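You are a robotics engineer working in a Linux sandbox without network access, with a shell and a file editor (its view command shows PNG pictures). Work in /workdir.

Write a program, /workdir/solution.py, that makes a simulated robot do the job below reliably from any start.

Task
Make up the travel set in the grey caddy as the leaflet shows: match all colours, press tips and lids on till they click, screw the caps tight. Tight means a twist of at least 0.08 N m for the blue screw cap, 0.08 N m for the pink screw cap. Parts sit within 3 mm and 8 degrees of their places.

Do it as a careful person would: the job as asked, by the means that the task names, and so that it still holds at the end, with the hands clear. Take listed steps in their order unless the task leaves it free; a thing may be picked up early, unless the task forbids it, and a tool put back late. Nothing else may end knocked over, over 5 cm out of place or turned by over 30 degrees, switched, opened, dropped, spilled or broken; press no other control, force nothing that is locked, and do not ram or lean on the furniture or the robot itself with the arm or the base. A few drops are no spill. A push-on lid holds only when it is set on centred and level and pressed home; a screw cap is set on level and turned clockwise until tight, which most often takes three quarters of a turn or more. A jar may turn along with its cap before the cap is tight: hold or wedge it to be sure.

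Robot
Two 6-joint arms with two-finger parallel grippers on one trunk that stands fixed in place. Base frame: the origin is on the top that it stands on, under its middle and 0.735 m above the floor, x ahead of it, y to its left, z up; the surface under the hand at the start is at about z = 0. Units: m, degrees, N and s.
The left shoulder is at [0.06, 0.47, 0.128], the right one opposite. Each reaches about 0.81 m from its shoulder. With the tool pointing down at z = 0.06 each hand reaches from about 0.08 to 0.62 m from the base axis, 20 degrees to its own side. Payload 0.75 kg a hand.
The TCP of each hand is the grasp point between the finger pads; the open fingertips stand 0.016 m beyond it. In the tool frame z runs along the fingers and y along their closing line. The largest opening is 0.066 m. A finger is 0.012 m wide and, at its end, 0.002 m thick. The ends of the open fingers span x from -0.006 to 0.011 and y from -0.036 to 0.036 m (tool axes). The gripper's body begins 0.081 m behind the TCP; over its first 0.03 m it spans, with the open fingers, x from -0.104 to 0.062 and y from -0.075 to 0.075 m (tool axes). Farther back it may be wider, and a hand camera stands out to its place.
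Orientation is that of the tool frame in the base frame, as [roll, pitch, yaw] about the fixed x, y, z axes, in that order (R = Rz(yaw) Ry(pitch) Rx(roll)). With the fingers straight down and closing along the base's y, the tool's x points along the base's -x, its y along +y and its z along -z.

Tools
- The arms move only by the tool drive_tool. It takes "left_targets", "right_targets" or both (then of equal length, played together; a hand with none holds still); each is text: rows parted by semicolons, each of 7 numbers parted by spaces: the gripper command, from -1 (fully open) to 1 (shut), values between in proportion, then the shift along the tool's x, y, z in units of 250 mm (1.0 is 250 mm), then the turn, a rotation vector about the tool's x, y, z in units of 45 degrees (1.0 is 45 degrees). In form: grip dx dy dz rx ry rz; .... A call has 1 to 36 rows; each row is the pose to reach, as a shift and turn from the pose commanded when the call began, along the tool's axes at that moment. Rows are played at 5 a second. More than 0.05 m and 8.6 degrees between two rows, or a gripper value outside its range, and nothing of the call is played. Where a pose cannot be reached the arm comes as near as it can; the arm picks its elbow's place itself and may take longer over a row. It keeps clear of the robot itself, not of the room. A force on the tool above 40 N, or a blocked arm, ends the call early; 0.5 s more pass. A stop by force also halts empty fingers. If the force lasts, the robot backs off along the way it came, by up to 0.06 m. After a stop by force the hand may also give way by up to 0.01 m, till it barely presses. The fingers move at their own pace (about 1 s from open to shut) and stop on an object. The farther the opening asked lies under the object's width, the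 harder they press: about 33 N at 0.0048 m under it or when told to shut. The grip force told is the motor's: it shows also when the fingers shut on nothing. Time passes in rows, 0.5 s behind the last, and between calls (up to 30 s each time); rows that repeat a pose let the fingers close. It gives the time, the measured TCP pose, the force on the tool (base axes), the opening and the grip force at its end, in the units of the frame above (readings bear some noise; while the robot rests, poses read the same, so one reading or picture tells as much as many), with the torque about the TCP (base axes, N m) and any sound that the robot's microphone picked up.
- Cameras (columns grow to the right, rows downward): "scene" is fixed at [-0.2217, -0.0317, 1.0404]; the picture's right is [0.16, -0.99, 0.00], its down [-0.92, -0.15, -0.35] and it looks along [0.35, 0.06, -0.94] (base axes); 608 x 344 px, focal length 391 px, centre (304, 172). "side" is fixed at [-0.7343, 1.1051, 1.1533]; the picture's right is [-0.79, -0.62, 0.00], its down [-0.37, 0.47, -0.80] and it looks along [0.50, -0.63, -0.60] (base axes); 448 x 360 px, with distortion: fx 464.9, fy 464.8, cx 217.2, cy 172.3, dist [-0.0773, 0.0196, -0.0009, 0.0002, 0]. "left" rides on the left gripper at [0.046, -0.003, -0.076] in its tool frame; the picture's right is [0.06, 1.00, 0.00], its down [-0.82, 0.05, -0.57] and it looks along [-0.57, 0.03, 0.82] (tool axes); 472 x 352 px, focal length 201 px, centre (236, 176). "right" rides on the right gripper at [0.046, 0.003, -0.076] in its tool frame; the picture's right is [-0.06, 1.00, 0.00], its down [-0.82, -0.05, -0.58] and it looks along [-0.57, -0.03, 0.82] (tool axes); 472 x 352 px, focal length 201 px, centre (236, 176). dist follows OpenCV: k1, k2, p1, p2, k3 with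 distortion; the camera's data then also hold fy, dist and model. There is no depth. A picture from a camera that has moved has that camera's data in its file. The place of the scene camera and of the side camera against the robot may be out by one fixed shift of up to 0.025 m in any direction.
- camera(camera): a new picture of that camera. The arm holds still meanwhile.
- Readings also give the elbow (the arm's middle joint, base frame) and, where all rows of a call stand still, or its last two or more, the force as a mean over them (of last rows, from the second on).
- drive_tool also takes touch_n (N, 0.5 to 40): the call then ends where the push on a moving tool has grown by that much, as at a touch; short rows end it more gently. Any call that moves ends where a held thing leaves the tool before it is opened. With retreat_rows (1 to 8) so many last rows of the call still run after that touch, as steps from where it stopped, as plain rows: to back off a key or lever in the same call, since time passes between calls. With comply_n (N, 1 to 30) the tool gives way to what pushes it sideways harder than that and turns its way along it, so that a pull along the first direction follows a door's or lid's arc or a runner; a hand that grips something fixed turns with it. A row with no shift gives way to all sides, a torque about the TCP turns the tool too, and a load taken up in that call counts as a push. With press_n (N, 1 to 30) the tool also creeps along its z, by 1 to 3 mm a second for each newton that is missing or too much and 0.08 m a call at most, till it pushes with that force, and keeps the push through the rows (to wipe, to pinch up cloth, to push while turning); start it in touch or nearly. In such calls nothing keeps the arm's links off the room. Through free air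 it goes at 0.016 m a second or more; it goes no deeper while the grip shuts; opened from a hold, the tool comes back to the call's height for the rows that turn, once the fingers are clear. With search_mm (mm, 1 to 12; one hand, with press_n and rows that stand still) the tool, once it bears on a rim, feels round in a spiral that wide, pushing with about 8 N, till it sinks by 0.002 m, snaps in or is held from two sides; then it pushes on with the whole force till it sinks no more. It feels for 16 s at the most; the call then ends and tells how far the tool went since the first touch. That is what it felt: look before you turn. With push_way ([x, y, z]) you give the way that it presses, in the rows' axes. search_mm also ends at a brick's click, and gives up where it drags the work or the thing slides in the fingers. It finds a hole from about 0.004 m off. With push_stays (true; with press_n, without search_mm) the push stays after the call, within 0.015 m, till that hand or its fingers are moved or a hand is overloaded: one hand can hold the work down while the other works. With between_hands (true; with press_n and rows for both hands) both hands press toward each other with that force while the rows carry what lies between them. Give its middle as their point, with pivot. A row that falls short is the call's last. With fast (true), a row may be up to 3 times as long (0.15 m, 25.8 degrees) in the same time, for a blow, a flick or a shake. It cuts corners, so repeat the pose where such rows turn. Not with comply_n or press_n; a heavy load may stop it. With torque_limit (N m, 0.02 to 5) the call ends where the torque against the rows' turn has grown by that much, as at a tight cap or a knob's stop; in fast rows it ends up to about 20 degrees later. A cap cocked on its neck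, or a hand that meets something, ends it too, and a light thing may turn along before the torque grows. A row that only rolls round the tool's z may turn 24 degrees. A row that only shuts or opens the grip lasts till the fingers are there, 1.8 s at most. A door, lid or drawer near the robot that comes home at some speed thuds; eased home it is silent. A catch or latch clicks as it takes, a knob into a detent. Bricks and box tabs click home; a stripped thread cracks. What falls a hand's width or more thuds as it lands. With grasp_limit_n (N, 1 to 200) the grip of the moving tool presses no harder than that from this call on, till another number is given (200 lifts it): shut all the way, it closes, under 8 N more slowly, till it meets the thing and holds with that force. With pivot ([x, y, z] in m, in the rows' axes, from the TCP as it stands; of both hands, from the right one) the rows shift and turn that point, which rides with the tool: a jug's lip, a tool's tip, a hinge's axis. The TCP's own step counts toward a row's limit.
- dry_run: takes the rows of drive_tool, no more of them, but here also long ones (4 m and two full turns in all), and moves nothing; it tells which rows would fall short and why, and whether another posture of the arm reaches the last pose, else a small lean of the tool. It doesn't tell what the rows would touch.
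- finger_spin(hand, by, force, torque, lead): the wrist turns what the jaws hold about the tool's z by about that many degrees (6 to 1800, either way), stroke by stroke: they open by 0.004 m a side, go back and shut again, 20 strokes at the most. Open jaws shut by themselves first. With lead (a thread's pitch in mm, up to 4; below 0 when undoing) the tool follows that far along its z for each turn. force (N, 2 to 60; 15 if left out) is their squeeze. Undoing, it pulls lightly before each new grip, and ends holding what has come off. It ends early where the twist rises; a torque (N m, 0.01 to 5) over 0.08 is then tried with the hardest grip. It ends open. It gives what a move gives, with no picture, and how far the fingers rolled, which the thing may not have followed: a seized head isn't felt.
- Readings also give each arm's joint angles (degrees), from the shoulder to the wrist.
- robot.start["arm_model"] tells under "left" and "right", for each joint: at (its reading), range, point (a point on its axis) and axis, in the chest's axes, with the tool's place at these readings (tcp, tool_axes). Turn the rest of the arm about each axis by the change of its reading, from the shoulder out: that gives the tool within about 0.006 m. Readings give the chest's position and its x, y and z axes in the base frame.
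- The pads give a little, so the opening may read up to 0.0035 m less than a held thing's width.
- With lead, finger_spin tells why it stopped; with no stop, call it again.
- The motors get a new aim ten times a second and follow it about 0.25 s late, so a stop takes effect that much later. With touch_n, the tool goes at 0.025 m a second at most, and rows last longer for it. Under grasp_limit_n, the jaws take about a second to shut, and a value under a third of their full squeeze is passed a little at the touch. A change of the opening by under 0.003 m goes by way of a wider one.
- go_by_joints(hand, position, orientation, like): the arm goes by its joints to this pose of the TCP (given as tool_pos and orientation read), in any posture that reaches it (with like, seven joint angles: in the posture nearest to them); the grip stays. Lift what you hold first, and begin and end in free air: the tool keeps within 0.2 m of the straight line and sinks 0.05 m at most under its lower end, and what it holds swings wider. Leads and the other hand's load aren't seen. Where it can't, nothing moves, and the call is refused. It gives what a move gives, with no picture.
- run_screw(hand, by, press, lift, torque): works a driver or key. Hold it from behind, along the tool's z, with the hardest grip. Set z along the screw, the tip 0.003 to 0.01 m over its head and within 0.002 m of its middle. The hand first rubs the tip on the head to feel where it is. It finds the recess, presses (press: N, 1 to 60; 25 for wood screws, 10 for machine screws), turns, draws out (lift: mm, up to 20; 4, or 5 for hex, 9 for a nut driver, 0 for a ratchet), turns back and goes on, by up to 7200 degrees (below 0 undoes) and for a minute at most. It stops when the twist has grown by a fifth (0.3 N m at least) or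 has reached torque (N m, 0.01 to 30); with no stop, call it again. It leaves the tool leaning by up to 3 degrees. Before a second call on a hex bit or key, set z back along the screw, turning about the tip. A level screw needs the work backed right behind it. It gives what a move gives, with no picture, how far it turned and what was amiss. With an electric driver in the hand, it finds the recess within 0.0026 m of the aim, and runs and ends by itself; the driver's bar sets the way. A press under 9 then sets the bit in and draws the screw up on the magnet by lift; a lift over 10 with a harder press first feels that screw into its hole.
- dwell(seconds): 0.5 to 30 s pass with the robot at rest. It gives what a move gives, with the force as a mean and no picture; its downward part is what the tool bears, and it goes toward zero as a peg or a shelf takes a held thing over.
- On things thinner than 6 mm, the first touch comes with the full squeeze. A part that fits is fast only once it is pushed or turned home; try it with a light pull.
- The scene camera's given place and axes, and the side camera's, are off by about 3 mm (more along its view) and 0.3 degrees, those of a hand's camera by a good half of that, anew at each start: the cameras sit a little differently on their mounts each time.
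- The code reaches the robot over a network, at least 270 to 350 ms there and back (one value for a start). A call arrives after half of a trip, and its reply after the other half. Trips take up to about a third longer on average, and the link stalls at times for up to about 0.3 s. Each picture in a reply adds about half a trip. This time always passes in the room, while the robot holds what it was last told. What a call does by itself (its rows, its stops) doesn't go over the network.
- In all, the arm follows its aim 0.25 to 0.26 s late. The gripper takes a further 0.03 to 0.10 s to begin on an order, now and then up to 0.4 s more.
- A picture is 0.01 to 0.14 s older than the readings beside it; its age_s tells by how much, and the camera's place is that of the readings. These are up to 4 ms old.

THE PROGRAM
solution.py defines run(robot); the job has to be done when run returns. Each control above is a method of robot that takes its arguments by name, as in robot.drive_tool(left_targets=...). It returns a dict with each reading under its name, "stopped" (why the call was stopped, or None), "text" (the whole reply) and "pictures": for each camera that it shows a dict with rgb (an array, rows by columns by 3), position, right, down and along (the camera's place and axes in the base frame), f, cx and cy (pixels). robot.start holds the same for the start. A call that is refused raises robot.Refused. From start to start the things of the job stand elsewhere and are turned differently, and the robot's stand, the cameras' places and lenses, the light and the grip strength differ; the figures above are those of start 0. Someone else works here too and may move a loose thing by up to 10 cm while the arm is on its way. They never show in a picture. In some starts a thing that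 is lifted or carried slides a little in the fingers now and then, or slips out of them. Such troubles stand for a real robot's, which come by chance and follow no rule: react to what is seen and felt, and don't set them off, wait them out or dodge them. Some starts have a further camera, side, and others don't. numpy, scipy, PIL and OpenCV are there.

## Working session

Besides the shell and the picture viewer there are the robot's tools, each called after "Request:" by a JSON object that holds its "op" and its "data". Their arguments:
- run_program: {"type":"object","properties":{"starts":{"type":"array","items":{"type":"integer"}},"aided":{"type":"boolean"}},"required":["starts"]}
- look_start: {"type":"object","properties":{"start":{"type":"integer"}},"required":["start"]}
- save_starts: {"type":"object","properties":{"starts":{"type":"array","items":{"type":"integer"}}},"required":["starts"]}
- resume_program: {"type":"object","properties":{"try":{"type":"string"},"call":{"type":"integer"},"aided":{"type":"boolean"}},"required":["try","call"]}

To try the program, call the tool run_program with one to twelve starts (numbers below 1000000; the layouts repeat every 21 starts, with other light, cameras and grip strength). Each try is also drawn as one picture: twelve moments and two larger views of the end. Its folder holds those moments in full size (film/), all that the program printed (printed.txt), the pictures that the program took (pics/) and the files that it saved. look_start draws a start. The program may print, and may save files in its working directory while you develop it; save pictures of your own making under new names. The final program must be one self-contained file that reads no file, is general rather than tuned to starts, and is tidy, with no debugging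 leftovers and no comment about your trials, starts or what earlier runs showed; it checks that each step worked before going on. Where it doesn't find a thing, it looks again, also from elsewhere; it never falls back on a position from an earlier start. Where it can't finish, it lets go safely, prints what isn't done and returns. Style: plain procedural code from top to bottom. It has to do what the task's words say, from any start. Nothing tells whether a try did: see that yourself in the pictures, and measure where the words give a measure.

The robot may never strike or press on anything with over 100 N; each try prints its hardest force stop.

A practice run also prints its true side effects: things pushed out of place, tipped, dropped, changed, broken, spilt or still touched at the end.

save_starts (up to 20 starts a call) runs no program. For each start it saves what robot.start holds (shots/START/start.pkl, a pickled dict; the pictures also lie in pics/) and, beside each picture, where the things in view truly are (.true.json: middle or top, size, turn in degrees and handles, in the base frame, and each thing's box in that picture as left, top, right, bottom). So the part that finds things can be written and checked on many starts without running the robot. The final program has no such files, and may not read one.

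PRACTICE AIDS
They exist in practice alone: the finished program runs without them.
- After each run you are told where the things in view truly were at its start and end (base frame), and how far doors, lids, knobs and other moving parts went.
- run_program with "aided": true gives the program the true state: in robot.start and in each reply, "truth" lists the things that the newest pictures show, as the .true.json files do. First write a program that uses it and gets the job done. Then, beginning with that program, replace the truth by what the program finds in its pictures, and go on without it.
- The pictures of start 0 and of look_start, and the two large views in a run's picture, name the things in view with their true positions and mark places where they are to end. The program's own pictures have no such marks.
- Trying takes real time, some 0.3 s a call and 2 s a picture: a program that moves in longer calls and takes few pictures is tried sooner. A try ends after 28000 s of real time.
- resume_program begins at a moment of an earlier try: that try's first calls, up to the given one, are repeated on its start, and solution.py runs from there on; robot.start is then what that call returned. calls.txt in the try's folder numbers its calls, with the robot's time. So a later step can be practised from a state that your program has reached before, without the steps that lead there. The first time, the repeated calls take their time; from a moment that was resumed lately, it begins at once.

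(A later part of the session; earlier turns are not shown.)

```bash
cd /workdir && cat src/5_find.py
```

```text
# ---------------------------------------------------------------- finding things

def blobs(view, colour, least=4):
    """Middle (pixels) and area of each patch of this colour."""
    mask = ((tone(view, colour) > 0) & (view['fingers'] == 0)).astype(np.uint8)
    _, _, stats, middles = cv2.connectedComponentsWithStats(mask)
    keep = stats[1:, cv2.CC_STAT_AREA] >= least
    return middles[1:][keep], stats[1:, cv2.CC_STAT_AREA][keep]


def on_level(view, at, height):
    """Where the rays through these pixels meet a level plane."""
    rays = rotated(view['camera'], np.c_[(at - view['middle']) / view['focal'], np.ones(len(at))])
    eye = view['camera'][:3, 3]
    return eye + rays * ((height - eye[Z]) / np.minimum(rays[:, Z], -1e-3))[..., None]


def on_table(points):
    return (points[..., X] > -0.13) & (points[..., X] < 0.52) & (abs(points[..., Y]) < 0.56)


def caddy_in(view, guesses=(), least=0.6):
    """The caddy's pose as this one view has it, found by pairs of its coloured dots; None if it doesn't show."""
    eye, dots, guesses = view['camera'][:3, 3], [], list(guesses)
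    for colour in ('blue', 'pink', 'green'):
        at, areas = blobs(view, colour, 3)
        points = on_level(view, at, CADDY_TOP * MM)
        usual = np.pi * (DOTS[colour][2] * MM * view['focal'] / mapped(inverse(view['camera']), points)[:, Z]) ** 2
        keep = on_table(points) & (areas < 2.5 * usual) & (areas > 0.15 * usual)
        dots += [(np.r_[DOTS[colour][:2], CADDY_TOP] * MM, point) for point in points[keep]]
    for k, (own_a, a) in enumerate(dots):
        for own_b, b in dots[:k]:
            scale = length(own_b - own_a) / length(b - a)
            if 0.82 < scale < 1.22:
                yaw = np.arctan2(*(b - a)[1::-1]) - np.arctan2(*(own_b - own_a)[1::-1])
                guesses.append(shift(*(eye + scale * (a - eye))) @ turn(Z, yaw) @ shift(*-own_a))
    quick = [fit('caddy', guess, [view], (8, 8, 8, 4, 4, 4), reaches=(6, 4), things={}) for guess in guesses]
    best = None
    for trial in sorted(quick, key=lambda trial: -trial['count'])[:3]:
        trial = fit('caddy', trial['pose'], [view], (20, 20, 20, 8, 8, 8), reaches=(5, 3, 3, 2, 1.5), things={})
        if trial['share'] > least and trial['count'] > (best['count'] if best else 70):
            best = trial
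    return best


def calibrate(sightings):
    """Fits both arms' joint errors and camera mounts to sightings of the caddy; gives the caddy's pose."""
    spread = np.r_[[3 * DEG] * 6, [2 * MM] * 3, [0.2 * DEG] * 3, 0.025 * DEG, 0.02 * DEG, 0.12 * DEG, 4 * MM, 4 * MM, 1.5 * MM]
    guess = upright(shift(z=-sightings[0]['pose'][Z, 3]) @ sightings[0]['pose'])

    def adopt(values):
        for hand, own in zip(HANDS, values[:36].reshape(2, 18) * spread):
            arms[hand].update(error=own[:6], mount=arms[hand]['given mount'] @ nudged(pose(), own[6:12]),
                              flex=FLEX + [0, own[12], own[13], own[14], own[14], 0], base=shift(*own[15:]))
        return nudged(guess, [values[36] * 0.05, values[37] * 0.05, 0, 0, 0, values[38] * 0.2])

    def misses(values):
        caddy, result = adopt(values), [values]
        for hand in HANDS:
            own = [s for s in sightings if s['view']['hand'] == hand]
            if own:
                cameras = tool_pose(hand, np.array([s['view']['q'] for s in own])) @ arms[hand]['mount']
                result += [s['scale'] @ offset(camera @ s['seen'], caddy) for s, camera in zip(own, cameras)]
        return np.concatenate(result)

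    for sighting in sightings:
        play_of_joints = jacobian(sighting['view']['hand'], sighting['view']['q'], guess[:3, 3]) * 0.04 * DEG
        doubt = np.linalg.inv(sighting['information'] + np.eye(6)) + play_of_joints @ play_of_joints.T
        sighting['scale'] = np.linalg.cholesky(np.linalg.inv(doubt)).T
    values = least_squares(misses, np.zeros(39), max_nfev=8).x
    values = least_squares(misses, values, loss='soft_l1', max_nfev=10).x
    for sighting, miss in zip(sorted(sightings, key=lambda s: s['view']['hand']), misses(values)[39:].reshape(-1, 6)):
        sighting['miss'] = length(miss)
    return adopt(values)


def balance_colours(views):
    for hand in HANDS:
        colours = np.vstack([view['raw'][::4, ::4][view['fingers'][::4, ::4] == 0] for view in views if view['hand'] == hand])
        plain = colours[(colours.min(1) > 100) & (colours.max(1) < 245) & (colours.min(1) > 0.72 * colours.max(1))]
        cast = np.median(plain / plain.mean(1, keepdims=True), 0)
        arms[hand]['balance'] = cast.max() / cast


def sight_caddy(views, guesses=()):
    sightings = []
    for view in views:
        found = caddy_in(prepare(view), guesses)
        if found:
            sightings.append({**found, 'view': view, 'seen': inverse(view['camera']) @ found['pose']})
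    return sightings


# ---------------------------------------------------------------- finding parts

# Tilts in which each kind of part comes to rest on a level face, and others to try for one that leans on something.
RESTS = {'bottle': ((0, 90), (50,)), 'cap': ((0, 90, 180), ()), 'tip': ((0, 104, 65), ()), 'lid': ((0,), (20, 90)),
         'case': ((0,), ()), 'applicator': ((90,), (0,)), 'mirror': ((90,), (0,)), 'board': ((0,), ())}
# What each board holds upright, and where.
HOLDERS = {'left board': ('applicator', (0, 65, 8)), 'right board': ('mirror', (0, 66, 8))}
HELD_UPRIGHT = ('applicator', 'mirror')
# The turn about its axis that leaves a part as it was; those not named are round.
SYMMETRY = {'bottle': 90, 'case': 360, 'mirror': 360}
LOOSE = ('blue bottle', 'pink bottle', 'blue cap', 'pink cap', 'blue tip', 'pink tip', 'green lid', 'case', 'white lid')


def kind(name):
    return name.split()[-1]


def middle_of(name, frame):
    return mapped(frame, SHAPES[name]['centre'])


def ground(points):
    """Height of the table, board or caddy under each point."""
    heights = np.zeros(points.shape[:-1])
    for name, top in (('left board', BOARD_TOP), ('right board', BOARD_TOP), ('caddy', CADDY_TOP)):
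        if name in place:
            over = (abs(mapped(inverse(place[name]), points)[..., :2]) < SHAPES[name]['half'][:2] - 1.5 * MM).all(-1)
            heights[over] = top * MM
    return heights


def dropped(name, frames):
    """The poses, raised or lowered till the thing touches the ground."""
    if name in ('leaflet', 'case', *HOLDERS):
        return frames
    points = mapped(frames, SHAPES[name]['hull'])
    return shift(z=(ground(points) - points[..., Z]).max(-1)) @ frames


def silhouette(view, name):
    mask = np.zeros(view['fingers'].shape, np.uint8)
    local = mapped(inverse(view['camera']) @ place[name], SHAPES[name]['hull'])
    if local[:, Z].min() > 0.02:
        outline = cv2.convexHull(np.round(pixels(view, local)).astype(np.int32))
        cv2.polylines(cv2.fillConvexPoly(mask, outline, 1), [outline], True, 1, 3)
    return mask


def evidence(view, name):
    """What each pixel says for a thing's colour, and whether it has a say at all.

    Pixels that the fingers or other parts account for have none; colour on the leaflet or off the table counts less.
    """
    if 'plain' not in view:
        at = np.mgrid[:view['fingers'].shape[0]:4, :view['fingers'].shape[1]:4][::-1].reshape(2, -1).T + 1.5
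        floor, eye = on_level(view, at, 0), view['camera'][:3, 3]
        plain = on_table(floor)
        if name != 'leaflet':
            near, far = mapped(inverse(place['leaflet']), eye), mapped(inverse(place['leaflet']), floor)
            on_panel = near + (far - near) * (near[Z] / (near[Z] - far[:, Z:]))
            plain &= (far[:, Z] > 0) | (abs(on_panel - SHAPES['leaflet']['centre']) > SHAPES['leaflet']['half'])[:, :2].any(1)
        plain = cv2.resize(plain.reshape(-1, (view['fingers'].shape[1] + 3) // 4).astype(np.float32), view['fingers'].shape[::-1])
        if name != 'leaflet':
            view['plain'] = plain
    say = 1 - view['fingers']
    for other in SEATS:
        if other in place and other != name:
            say &= 1 - silhouette(view, other)
    most = 0.4 + 0.6 * (plain if name == 'leaflet' else view['plain'])
    colour = cv2.dilate(tone(view, SHAPES[name]['colour']), np.ones((3, 3) if name == 'case' else (1, 1)))
    return cv2.merge([np.clip(colour, -0.3 if name == 'case' else -0.8, most) * say, say.astype(np.float32)])


def coverage(name, frames, views, maps, stride=1):
    """For each pose: how much of the picture speaks for it less how much against it, and how much has a say."""
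    total, skin = np.zeros(frames.shape[:-2] + (2,)), SHAPES[name]['skin'][::stride]
    for view, image in zip(views, maps):
        seen = inverse(view['camera']) @ frames
        local, faces = mapped(seen, skin[:, :3]), rotated(seen, skin[:, 3:])
        sizes = np.maximum(-(faces * local).sum(-1), 0) * (local[..., Z] > 0.03) / np.maximum(local[..., Z], 0.03) ** 3
        weight = stride * view['focal'] ** 2 * length(middle_of(name, seen))[..., None] / 0.25
        total += weight * (sample(image, pixels(view, local)) * sizes[..., None]).sum(-2)
    return total[..., 0], total[..., 1]


def views_on(point, views, things):
    """Indices of the views that have the point in sight."""
    chosen = []
    for k, view in enumerate(views):
        local = mapped(inverse(view['camera']), point)
        inside = (abs(pixels(view, local) - view['middle']) < view['middle'] + 20).all()
        if local[Z] > 0.03 and inside and not hidden(view, point[None], things)[0]:
            chosen.append(k)
    return chosen


def rest_poses(name):
    """The ways in which a thing may lie, with its middle at the origin."""
    if name == 'leaflet':
        return turn(Z, np.arange(-120, -59, 10) * DEG) @ turn(X, 62 * DEG) @ shift(*-SHAPES[name]['skin'][:, :3].mean(0))
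    about = SHAPES[name]['skin'][:, :3].mean(0)
    frames = []
    for tilt in sum(RESTS[kind(name)], ()):
        span = 360 if tilt % 180 else {'board': 180, 'mirror': 180, 'bottle': 90}.get(kind(name), 1)
        frames.append(turn(Z, np.arange(0, span, 22.5) * DEG) @ turn(X, tilt * DEG) @ shift(*-about))
    return np.concatenate(frames)


def patches(image, level):
    """Middle (pixels) and area of each patch over this level, save the faint ones."""
    _, labels, stats, middles = cv2.connectedComponentsWithStats((image > level).astype(np.uint8))
    return [(middles[k], stats[k, cv2.CC_STAT_AREA]) for k in np.unique(labels[image > max(level, 0.45)])]


def seeds_of(name, views, maps):
    """Rest poses laid on each patch of the thing's colour."""
    rests = rest_poses(name)
    usual = length(SHAPES[name]['skin'][:, 3:]).sum() / 4
    heights = -mapped(rests, SHAPES[name]['hull'])[..., Z].min(-1)
    if name in ('leaflet', 'case'):
        heights = -rests[:, Z, 3] + 4 * MM * (name == 'case')
    for view, image in zip(views, maps):
        for at, area in patches(image[..., 0], 0.15) + patches(image[..., 0], 0.7) * (name == 'white lid'):
            points = on_level(view, at[None], heights[:, None])[:, 0]
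            share = area / usual * (length(points[0] - view['camera'][:3, 3]) / view['focal']) ** 2
            if area >= 5 and 0.08 < share < 6 and on_table(points[0]) and SIDE.get(name.split()[0], 0) * points[0, Y] >= 0:
                frames = shift(*points.T) @ rests
                lifts = (dropped(name, frames) - frames)[:, Z, 3]
                yield points[0] + lifts[0] * UP, dropped(name, shift(*on_level(view, at[None], (heights + lifts)[:, None])[:, 0].T) @ rests)


def improved(name, frame, views, maps):
    """Searches round a pose for one that covers its colour better."""
    rng = np.random.default_rng(0)
    size = SHAPES[name]['half'][:2].min() * 1.4
    tipping = 0 if name in ('leaflet', *HOLDERS) else 8 * DEG
    spread = np.r_[[min(0.3 * size, 0.02) + 0.002] * 2, 0.003 * (name == 'case'), tipping, tipping, 12 * DEG]
    for scale in (1, 1, 0.7, 0.5, 0.35, 0.25):
        about = pose(position=mapped(frame, SHAPES[name]['skin'][:, :3].mean(0)))
        steps = rng.normal(0, 1, (48, 6)) * spread * scale * rng.integers(0, 2, (48, 2))[:, [0, 0, 0, 1, 1, 0]]
        frames = dropped(name, nudged(about, steps) @ inverse(about) @ frame)
        frame = frames[coverage(name, frames, views, maps, 2)[0].argmax()]
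    return frame


def candidates(name, views, count=5):
    """The likeliest poses of a thing, each with the views that show it."""
    maps = [evidence(view, name) for view in views]
    blocking = {other: place[other] for other in ('mast', 'mast foot', 'caddy', 'left base', 'right base')}
    solid = {other: frame for other, frame in all_but(name, 'table', 'caddy', *HOLDERS).items()}
    found = []
    for point, frames in seeds_of(name, views, maps):
        some = views_on(point, views, blocking if name == 'leaflet' else {**blocking, 'leaflet': place['leaflet']})
        gains = coverage(name, frames, [views[k] for k in some], [maps[k] for k in some], 4)[0]
        for k in np.argsort(-gains)[:3]:
            if gains[k] > 0:
                found.append((gains[k], frames[k], some))
    chosen = []
    for _, frame, some in sorted(found, key=lambda entry: -entry[0]):
        if name != 'leaflet' and distance(mapped(frame, SHAPES[name]['hull']), solid, 0.0).min() < -0.008:
            continue
        if all(length(middle_of(name, frame) - middle_of(name, other)) > 0.012 or frame[:3, Z] @ other[:3, Z] < 0.8 for other, _ in chosen):
            chosen.append((frame, some))
        if len(chosen) == count:
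            break
    for frame, some in chosen:
        own, own_maps = [views[k] for k in some], [maps[k] for k in some]
        yield improved(name, frame, own, own_maps), own, own_maps


def centre_of(name, frame):
    return pose(position=middle_of(name, frame))


def may_lean(name, frame):
    """Whether anything stands close enough for the part to lean on."""
    points = mapped(frame, SHAPES[name]['centre'] + SHAPES[name]['half'] * np.mgrid[-1:1:9j, -1:1:9j, -1:1:9j].reshape(3, -1).T)
    points[:, Z] = ground(points) + 4.5 * MM
    return distance(points, all_but(name), 0.004).min() < 0.004


def settled(name, frame, leaning):
    """The pose in which a part found about so would rest on a level face; None if it leans too much for that."""
    tilt = min(RESTS[kind(name)][0] + RESTS[kind(name)][1][:kind(name) in HELD_UPRIGHT], key=lambda tilt: abs(tilt * DEG - lean(frame)))
    slack = {'tip': 30, 'applicator': 12, 'mirror': 12, 'cap': 11, 'bottle': 4, 'lid': 13, 'case': 3.5}[kind(name)]
    up = rotated(inverse(frame), UP)
    side = unit(up * [1, 1, 0])
    if kind(name) in ('bottle', 'mirror'):
        side = np.round(side)
    wanted = unit(side * np.sin(tilt * DEG) + UP * np.cos(tilt * DEG))
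    about = centre_of(name, frame)
    swing = unit(np.cross(rotated(frame, wanted), UP)) * np.arccos(min(up @ wanted, 1))
    level = nudged(about, np.r_[0, 0, 0, swing]) @ inverse(about) @ frame
    points = mapped(level, SHAPES[name]['hull'])
    lowest = points[points[:, Z] < points[:, Z].min() + 1.5 * MM]
    drop = points[:, Z].min() - np.median(ground(lowest))
    return None if drop < -6 * MM or leaning and (length(swing) > slack * DEG or drop > 6 * MM) else raised(level, -drop)


def turned_over(name, frame):
    about = shift(*SHAPES[name]['centre'])
    return frame @ about @ turn(X, np.pi) @ inverse(about)


def wrong_way_round(name, frame, views, uneven=0.22):
    """Whether the views show a cap's bore at the other end; the closed end is all of one tone."""
    votes = 0
    for view in views:
        for sign, end in ((-1, frame), (1, turned_over(name, frame))):
            tones, weight = ring_tones(view, end @ turn(X, np.pi), (2.5, 4.5, 6.5, 9.7), all_but(name))
            votes += sign * weight * np.clip(np.median(np.ptp(tones, axis=0)) - uneven, -0.1, 0.15)
    return votes > 0


def fit_loose(name, expected, views, reaches):
    """Fits a loose part; one that is found to rest on a level face, or has nothing to lean on, is taken to do so exactly."""
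    found = fit(name, expected, views, (4, 4, 2, 6, 6, 8), centre_of(name, expected), reaches=reaches)
    if kind(name) == 'cap' and wrong_way_round(name, found['pose'], views):
        expected = turned_over(name, expected)
        found = fit(name, expected, views, (4, 4, 2, 6, 6, 8), centre_of(name, expected), turned_over(name, found['pose']))
    leaning = may_lean(name, found['pose'])
    level = settled(name, found['pose'], leaning)
    if level is not None:
        firm = fit(name, level, views, (3, 3, 1.5, 0.2, 0.2, 3), centre_of(name, level), reaches=(4, 3, 2, 1.5))
        if not leaning or firm['count'] > (0.6 if kind(name) in ('tip', *HELD_UPRIGHT) else 0.85) * found['count']:
            found = firm
    if kind(name) not in SYMMETRY:
        found['pose'] = found['pose'] @ turn(Z, -heading(inverse(expected) @ found['pose']))
    return found


def lookalikes(name, frame, views):
    """Poses that cover the part's colour just as well, as far as their edges make them worth a try."""
    if name == 'case':
        ring = shift(*SHAPES[name]['skin'][:, :3].mean(0))
        spun = upright(frame @ ring) @ turn(Z, np.arange(0, 360, 15) * DEG) @ inverse(ring)
        near = sorted(views, key=lambda view: -len(edges_in_view(name, frame, view, {})[0]) / length(view['camera'][:3, 3] - frame[:3, 3]))
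        trials = [fit(name, other, near[:4], (2, 2, 2, 8, 8, 8), frame @ ring, reaches=(5, 4, 2), things={}) for other in spun]
        return [trial['pose'] for trial in sorted(trials, key=lambda trial: -trial['share'])[:2]]
    return [frame]


def locate(name, views):
    """The best fit of a loose part anywhere in these views, or None."""
    best = None
    for frame, own, maps in [(other, own, maps) for frame, own, maps in candidates(name, views, {'case': 2, 'white lid': 10}.get(name, 5))
                             for other in lookalikes(name, frame, own)]:
        found = fit_loose(name, frame, own, (4, 3, 2, 1.5))
        gain, area = coverage(name, found['pose'], own, maps)
        found.update(merit=max(gain, 0) * found['share'] ** 2, filled=gain / (area + 1e-6), views=len(own))
        if not best or found['merit'] > best['merit']:
            best = found
    return best


def locate_fixtures(views):
    """Finds the leaflet, the boards and what these hold."""
    trials = [fit('leaflet', frame, own, (8, 8, 1, 0.3, 0.3, 3), reaches=(8, 5, 3, 2)) for frame, own, _ in candidates('leaflet', views, 3)]
    if trials:
        place['leaflet'] = max(trials, key=lambda trial: trial['count'])['pose']
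    for view in views:
        view.pop('plain', None)
    for board, (name, spot) in HOLDERS.items():
        trials = [fit(board, frame @ turn(Z, quarter * DEG), own, (15, 15, 1, 0.2, 0.2, 8), reaches=(14, 10, 6, 4, 2))
                  for frame, own, _ in candidates(board, views, 2) for quarter in (0, 90)]
        if trials:
            best = max(trials, key=lambda trial: trial['count'])
            frames = [upright(best['pose']) @ turn(Z, half * DEG) @ shift(z=-best['pose'][Z, 3]) for half in (0, 180)]
            held = [fit(name, frame @ shift(*np.array(spot) * MM), views, (2, 2, 1, 1, 1, 2), reaches=(4, 3, 2, 1.5)) for frame in frames]
            k = int(held[1]['count'] > held[0]['count'])
            place[board] = frames[k]
            place[name], status[name] = held[k]['pose'], 'loose'
```

```bash
cd /workdir && cat src/6_plan.py src/9_run.py
```

```text
# ---------------------------------------------------------------- planning grasps

FINGERTIP, PAD_MIDDLE = 16 * MM, 2.5 * MM
ROUND, SQUARE = tuple(range(0, 360, 15)), (0, 90, 180, 270)
CROSSWISE = tuple(spin for spin in ROUND if not 45 < spin % 180 < 135)
# Where each kind of part may be pinched: x, z, how far behind the fingertips, the width there, and the closing lines about its axis.
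PINCHES = {'bottle': ((0, 38, 7, 26, SQUARE), (0, 34, 4, 26, SQUARE)),
           'tip': ((0, 15.5, 3, 11, ROUND), (0, 17, 2, 11, ROUND), (0, 8, 4, 14.5, ROUND)),
           'cap': ((0, 21, 8, 23, ROUND), (0, 19, 4, 23, ROUND)),
           'lid': ((0, 6.5, 4, 29, ROUND),),
           'case': ((18, 14, 2.5, 24, CROSSWISE), (-18, 14, 2.5, 24, CROSSWISE)),
           'mirror': ((0, 33, 7, 4, (0, 180)), (0, 45, 7, 4, (0, 180)), (0, 38, -1, 48, (90, 270))),
           'applicator': ((0, 36, 6, 12, ROUND), (0, 36, 2, 12, ROUND))}
SLANTS = np.arange(-168, 169, 12) * DEG
# What it costs to set a part down on the way and take it anew.
DETOUR = 2.0


def hold_of(pinch, slant, spin):
    """A part's pose in the tool frame."""
    x, z, inset = np.array(pinch[:3]) * MM
    return shift(PAD_MIDDLE, 0, FINGERTIP - inset) @ turn(Y, np.pi + slant) @ turn(Z, -spin) @ shift(-x, 0, -z)


def comfort(hand, tools, opening, things, leeway=0.0):
    """For each series of tool poses, a cost that grows near limits and obstacles (inf: impossible)."""
    q = joints_for(hand, tools)
    spare = np.minimum(q - JOINT_RANGE[0], JOINT_RANGE[1] - q) / DEG
    cost = (np.clip(1 - spare / [12, 12, 28, 20, 25, 15], 0, 1) ** 2).sum(-1).max(-1) * 3
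    cost[~(spare + leeway / 2 > [4, 4, 6, 4, 4, 4]).all((-1, -2))] = np.inf
    cost[~(abs(np.diff(q, axis=-2)) < 35 * DEG).all((-1, -2))] = np.inf
    body = {name: frame for name, frame in things.items() if name in FURNITURE and name != 'table' or name == 'leaflet'}
    floor = {name: frame for name, frame in things.items() if name in ('table', 'caddy', *HOLDERS)}
    rest = {name: frame for name, frame in things.items() if name not in body and name not in floor}
    for group, least, ample in ((floor, -0.3, 2.5), (rest, 1, 7), (body, 3, 16), (None, 0, 18)):
        good = np.isfinite(cost)
        if good.any():
            flat = q[good].reshape(-1, 6)
            if group is None:
                gaps = self_clearance(hand, flat, opening, home(other_hand(hand)), ample * MM)
            else:
                gaps = clearance(hand, flat, opening, group, None, ample * MM)
            gaps = gaps.reshape(good.sum(), -1).min(1) / MM
            cost[good] += np.where(gaps + leeway < least, np.inf, 3 * ((ample - gaps) / (ample - least)) ** 2)
    return cost


def cheapest(hand, tools, openings, things, leeway=0.0):
    """Cost of each series of tool poses with the best of the openings (each with its own cost), and that opening."""
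    costs = np.array([comfort(hand, tools, opening, things, leeway) + extra for opening, extra in openings])
    return costs.min(0), np.array(openings)[costs.argmin(0), 0]


def approach(grasp):
    """Tool poses on the way to a grasp, from the last look on, and up again."""
    return np.stack([grasp @ shift(z=-0.04), grasp @ shift(z=-0.018), grasp, raised(grasp, 0.025), raised(grasp, 0.06)], -3)


def grasps_of(name, frame, hand, things, leeway=0.0):
    """The ways in which the hand can take a part that lies so."""
    grasps = []
    for rank, pinch in enumerate(PINCHES[kind(name)]):
        width, spins = pinch[3] * MM, np.array(pinch[4]) * DEG
        finger = FINGER_BALLS + [0, width / 2, 0, 0]
        balls = np.vstack([finger, finger * [1, -1, 1, 1], HAND_BALLS])
        holds = hold_of(pinch, SLANTS[:, None], spins)
        tools = frame @ inverse(holds)
        fits = (tools[..., Z, Z] < -0.45) & (abs(tools[..., Z, Y]) < 0.4)
        fits[fits] = (depth_outside(name, holds[fits], balls[:, :3]) - balls[:, 3]).min(-1) > -0.6 * MM
        tools = tools[fits]
        tight = -(depth_outside(name, holds[fits], balls[:, :3] + [0, 0, 0.002]) - balls[:, 3]).min(-1) / MM
        costs, openings = cheapest(hand, approach(tools), ((width + 0.018, 0), (width + 0.011, 0.6), (width + 0.006, 1.8)), things, leeway)
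        costs += (lean(tools @ turn(X, np.pi)) / (40 * DEG)) ** 2 + (tools[:, Z, Y] / 0.2) ** 2 + 0.3 * rank ** 3 + np.clip(tight - 0.6, 0, 1)
        for tried_name, tried_tool in session['tried']:
            near = length((tools - tried_tool)[:, :3].reshape(-1, 12) * ([1, 1, 1, 30] * 3))
            costs += 3 * (tried_name == name) * np.exp(-(near / 0.7) ** 2)
        for cost, opening, slant, spin in zip(costs, openings, *np.nonzero(fits)):
            if np.isfinite(cost):
                grasps.append({'cost': cost, 'hand': hand, 'pinch': pinch, 'slant': SLANTS[slant], 'spin': spins[spin], 'opening': opening})
    return grasps


def best_plan(name, grasps, goal, depth, things):
    """The best of the grasps for setting the part down at the goal, coming from depth above it; None if none will do."""
    step = SYMMETRY.get(kind(name), 15) * DEG
    known, best = {}, None
    for grasp in sorted(grasps, key=lambda grasp: grasp['cost']):
        cost = grasp['cost'] + ((grasp['slant'] - 4 * DEG) / (45 * DEG)) ** 2 * (depth > 0)
        if best and cost >= best['cost'] or depth > 0 and abs(grasp['slant']) > 90 * DEG:
            continue
        spin = (grasp['spin'] + 1e-6) % step
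        key = grasp['hand'], grasp['pinch'], grasp['slant'], round(spin, 3)
        if key not in known:
            width, turns = grasp['pinch'][3] * MM, np.arange(0, 359 * DEG, step)
            tools = goal @ turn(Z, turns) @ inverse(hold_of(grasp['pinch'], grasp['slant'], spin))
            series = np.stack([raised(tools, height) for height in (0, depth / 2 + 0.01, depth + 0.025, depth + 0.06)], 1)
            costs, releases = cheapest(grasp['hand'], series, ((width + 0.01, 0), (width + 0.005, 0.5)), things)
            costs += (tools[:, Z, Y] / 0.2) ** 2 + (depth == 0) * (lean(tools @ turn(X, np.pi)) / (40 * DEG)) ** 2
            known[key] = costs.min(), releases[costs.argmin()], turns[costs.argmin()]
        extra, release, turned = known[key]
        if cost + extra < (best['cost'] if best else np.inf):
            best = {**grasp, 'cost': cost + extra, 'release': release, 'turn': turned + spin - grasp['spin']}
    return best


def free_spots(name, hand):
    """Open, level places that the hand reaches with ease; the best first."""
    grid = np.mgrid[0.0:0.44:0.02, 0.08:0.44:0.02, 0:1].reshape(3, -1).T * [1, SIDE[hand], 1]
    around = ground(grid[:, None] + rotated(turn(Z, np.arange(0, 360, 30) * DEG), [0.045, 0, 0]))
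    grid[:, Z] = around.max(1)
    room = distance(grid + 0.012 * UP, all_but(name, 'table', *HOLDERS), 0.1)
    level = (np.ptp(around, axis=1) == 0) & (distance(grid + 0.004 * UP, all_but(name, 'table'), 0.01) > 0.003)
    for board in HOLDERS:
        if board in place:
            posts = mapped(place[board], np.c_[SHAPES[board]['blocks'][1:, :2], np.zeros(3)])
            level &= length((grid[:, None] - posts)[..., :2]).min(1) > 0.05
    merit = room - 0.4 * abs(length((grid - SHOULDER[hand])[:, :2]) - 0.3) - ~level
    spots = []
    for k in np.argsort(-merit):
        if len(spots) < 2 and level[k] and room[k] > 0.04 and all(length(grid[k] - spot) > 0.08 for spot in spots):
            spots.append(grid[k])
    return spots


def resting_poses(name, spot):
    """The ways in which a part can be left on this spot."""
    frames = []
    for tilt in RESTS[kind(name)][0][:2]:
        span = 360 if tilt or name == 'case' else 1
        frames += list(turn(Z, np.arange(0, span, 40) * DEG) @ turn(Y, tilt * DEG) @ shift(*-SHAPES[name]['centre']))
    return [shift(*spot) @ raised(frame, -mapped(frame, SHAPES[name]['hull'])[:, Z].min()) for frame in frames]


def plan_for(name, aside=False):
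    """How to bring the part to its seat or, where that is awkward, first to a better place (its 'stop'); None if there is no way."""
    if kind(name) not in SYMMETRY:
        axis = place[name][:3, Z]
        place[name] = shift(*place[name][:3, 3]) @ turn(Z, np.arctan2(axis[Y], axis[X])) @ turn(Y, lean(place[name]))
    things, detour = all_but(name), DETOUR * (1 + 2 * session['moved'].count(name))
    seat, depth = None if aside else seat_of(name), SEATS[name][2] * MM
    for leeway in (0, 2, 4.5):
        grasps = {hand: grasps_of(name, place[name], hand, things, leeway) for hand in HANDS}
        best = None if aside else best_plan(name, grasps['left'] + grasps['right'], seat, depth, things)
        for hand in sorted(HANDS, key=lambda hand: -SIDE[hand] * place[name][Y, 3]):
            if not grasps[hand] or best and best['cost'] < min(grasp['cost'] for grasp in grasps[hand]) + detour:
                continue
            for stop in (stop for spot in free_spots(name, hand) for stop in resting_poses(name, spot)):
                first = best_plan(name, grasps[hand], stop, 0, things)
                if not first or best and first['cost'] + detour > best['cost']:
                    continue
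                second = {'cost': 0} if aside else best_plan(name, grasps_of(name, stop, hand, things), seat, depth, things)
                cost = first['cost'] + detour + (second['cost'] if second else 30)
                if not best or cost < best['cost']:
                    best = {**first, 'cost': cost, 'stop': stop}
        if best:
            return best
    return None


def overhead(hand, tool, opening):
    """Joint angles above this tool pose: clear of any part, as far as the arm can rise there."""
    low = clearance(hand, joints_for(hand, tool), opening, {'table': pose()}, load_of(hand), SAFE_HEIGHT)[0]
    tools = raised(tool, (SAFE_HEIGHT - low) * np.linspace(1, 0, 6))
    good = np.isfinite(comfort(hand, tools[:, None], opening, all_but(arms[hand]['part'])))
    return joints_for(hand, tools[good.argmax() if good.any() else -1])


def viewpoints(point, taken):
    """Hands and joint angles for a look at the point; the best come first, and differ most from the views taken."""
    yaw, pitch, roll = np.mgrid[0:360:30, -25:26:25, -25:26:25].reshape(3, -1)
    tools = pointing_down(*point, yaw, pitch, roll) @ shift(0.026, 0, -0.14)
    tools = raised(tools, np.maximum(SAFE_HEIGHT + 0.025 - tools[:, Z, 3], 0))
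    options = []
    for hand in HANDS:
        q, cameras = joints_for(hand, tools), tools @ arms[hand]['mount']
        costs = comfort(hand, tools[:, None], OPEN, place) + 0.3 * abs(q - arms[hand]['q']).max(1) + (not parked(other_hand(hand)))
        for view in taken:
            costs += 3 * np.exp(-(length(cameras[:, :3, 3] - view['camera'][:3, 3]) / 0.1) ** 2)
        for k in np.flatnonzero(np.isfinite(costs)):
            options.append((costs[k] + 5 * hidden({'camera': cameras[k]}, point[None] + 0.03 * UP, all_but(*SEATS))[0], hand, q[k]))
    return [option[1:] for option in sorted(options, key=lambda option: option[0])]


# ---------------------------------------------------------------- the job

# Tool poses of the right hand (x, y, z, yaw, pitch, roll) that show the table, and the caddy from all sides.
SURVEY = ((0.11, -0.17, 0.18, -30, 10, -20), (0.15, 0, 0.16, -30, -20, -10), (0.11, -0.11, 0.16, 75, -20, -20),
          (0.14, -0.22, 0.16, 75, 20, 30), (0.15, -0.06, 0.15, 180, -10, 0), (0.21, -0.08, 0.17, 165, -30, -30),
          (0.26, -0.26, 0.24, 165, 30, 20))
# The leaflet's steps.
STEPS = (('blue bottle', 'pink bottle'), ('blue tip', 'pink tip'), ('blue cap', 'pink cap'), ('case',),
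         ('green lid', 'white lid'), ('mirror',), ('applicator',))


def begin(robot):
    session.clear()
    session.update(robot=robot, work='caddy', tried=[], moved=[], offered=set(), fast=set(), astray=False)
    status.update(dict.fromkeys(SEATS, 'lost'))
    place.clear()
    place.update(FURNITURE, leaflet=shift(0.355, 0, 0) @ turn(Z, -90 * DEG) @ LEAFLET_PANEL)
    for hand in HANDS:
        picture = robot.start['pictures'].get(hand) or robot.camera(camera=hand)['pictures'][hand]
        mount = inverse(read_pose(robot.start, hand)) @ camera_pose(picture)
        arms[hand] = {'sure': False, 'bias': np.zeros(6), 'balance': np.ones(3, np.float32), 'opening': OPEN, 'part': None,
                      'mount': mount, 'given mount': mount}
    forget_errors()
    note(robot.start)


def forget_errors():
    for arm in arms.values():
        arm.update(error=np.zeros(6), flex=np.zeros(6), base=pose())


def survey_pictures(step_aside):
    views = []
    for hand in sorted(HANDS, key=lambda hand: -abs(tool_pose(hand)[Y, 3])):
        travel(hand, home(hand), OPEN)
    for hand in HANDS:
        for spot in SURVEY:
            mirrored = np.multiply(np.add(spot, (0, step_aside, 0, 0, 0, 0)), (1, -1, 1, -1, 1, -1) if hand == 'left' else 1)
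            try:
                travel(hand, joints_for(hand, pointing_down(*mirrored)))
                stay(hand)
                views.append(look(hand))
            except Trouble as trouble:
                print(trouble)
        travel(hand, home(hand))
    return views


def survey():
    """Looks over the table with both hands, learns the arms' errors from the caddy, and finds everything."""
    for step_aside in (0, 0.03, -0.03):
        forget_errors()
        views = survey_pictures(step_aside)
        for hand in HANDS:
            learn_mount(hand, views)
        balance_colours(views)
        sightings = sight_caddy(views)
        if len(sightings) < 4:
            continue
        sightings = sight_caddy(views, [calibrate(sightings)])
        place['caddy'] = calibrate(sightings)
        dbg('misses', np.array([sighting['miss'] for sighting in sightings]))
        good = [sighting['view']['hand'] for sighting in sightings if sighting['miss'] < 6]
        if min(map(good.count, HANDS)) >= 3 and len(good) >= len(sightings) - 2:
            break
    if 'caddy' not in place:
        raise Trouble('the caddy is not to be seen')
    locate_fixtures([prepare(view) for view in views])
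    for name in LOOSE:
        found = locate(name, views)
        if found:
            place[name], status[name] = found['pose'], 'loose' if convincing(found) else 'lost'
        dbg('found', name, status[name], found and (middle_of(name, found['pose']) / MM, lean(found['pose']) / DEG, found['share'], found['filled']))


def ready(name):
    """Whether the part is still to be done, and what must come before it is."""
    before = name.replace('cap', 'tip') if kind(name) == 'cap' else SEATS[name][0]
    return status[name] != 'done' and status.get(before, 'done') == 'done'


def in_the_way(name):
    """The loose part that lies closest by this one or its seat, if any lies close and has not been moved yet."""
    points = np.vstack([mapped(frame, SHAPES[name]['hull']) for frame in (place[name], seat_of(name))])
    gaps = {other: distance(points, {other: place[other]}, 0.03).min() for other in LOOSE
            if other != name and status[other] == 'loose' and other not in session['moved']}
    return min((other for other in gaps if gaps[other] < 0.025), key=gaps.get, default=None)


def work_on(name, make_room):
    """Goes on with a part from however it stands, till it is done or there is trouble."""
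    session['work'] = name
    try:
        for _ in range(5):
            dbg('== ', name, status[name])
            if session['astray']:
                hunt_caddy()
            elif status[name] == 'lost':
                hunt(name)
            elif status[name] == 'loose' and make_room and in_the_way(name):
                deliver(in_the_way(name), aside=True)
            elif status[name] == 'loose':
                deliver(name)
            elif status[name] == 'started' and kind(name) == 'cap':
                screw(name)
            elif status[name] == 'started':
                push_again(name)
            dbg_truth(name)
            if status[name] == 'done':
                break
    except Trouble as trouble:
        print('%s: %s' % (name, trouble))
        dbg('TROUBLE', name, trouble)
        for hand in HANDS:
            recover(hand)


def inspect():
    """Looks at the set from up to three sides; a part that shows at home in none of the views is looked for anew."""
    views, doubtful = [], [name for name in SEATS if status[name] == 'done' and kind(name) != 'tip']
    while doubtful and len(views) < 3:
        view = look_at(place['caddy'][:3, 3] + 0.04 * UP, views)
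        if not view:
            return
        views.append(view)
        heights = {name: height_in_seat(name, view) for name in doubtful}
        doubtful = [name for name in doubtful if heights[name] is None or heights[name] > 3.5 * MM]
        dbg('doubtful', doubtful)
    status.update(dict.fromkeys(doubtful, 'lost'))


def make_up_set():
    for round_number in range(2):
        for step in STEPS:
            for attempt in range(6 - 3 * round_number):
                for name in filter(ready, step):
                    work_on(name, attempt in (2, 4))
            dbg_checkpoint(step[0])
        if not round_number:
            inspect()


def run(robot):
    begin(robot)
    try:
        survey()
        dbg_checkpoint('survey')
        make_up_set()
    except Trouble as trouble:
        print(trouble)
    for hand in sorted(HANDS, key=parked):
        try:
            park(hand)
        except Trouble as trouble:
            print(trouble)
    missing = [name for name in SEATS if status[name] != 'done']
    print('Not done: ' + ', '.join(missing) if missing else 'The travel set is made up.')
```

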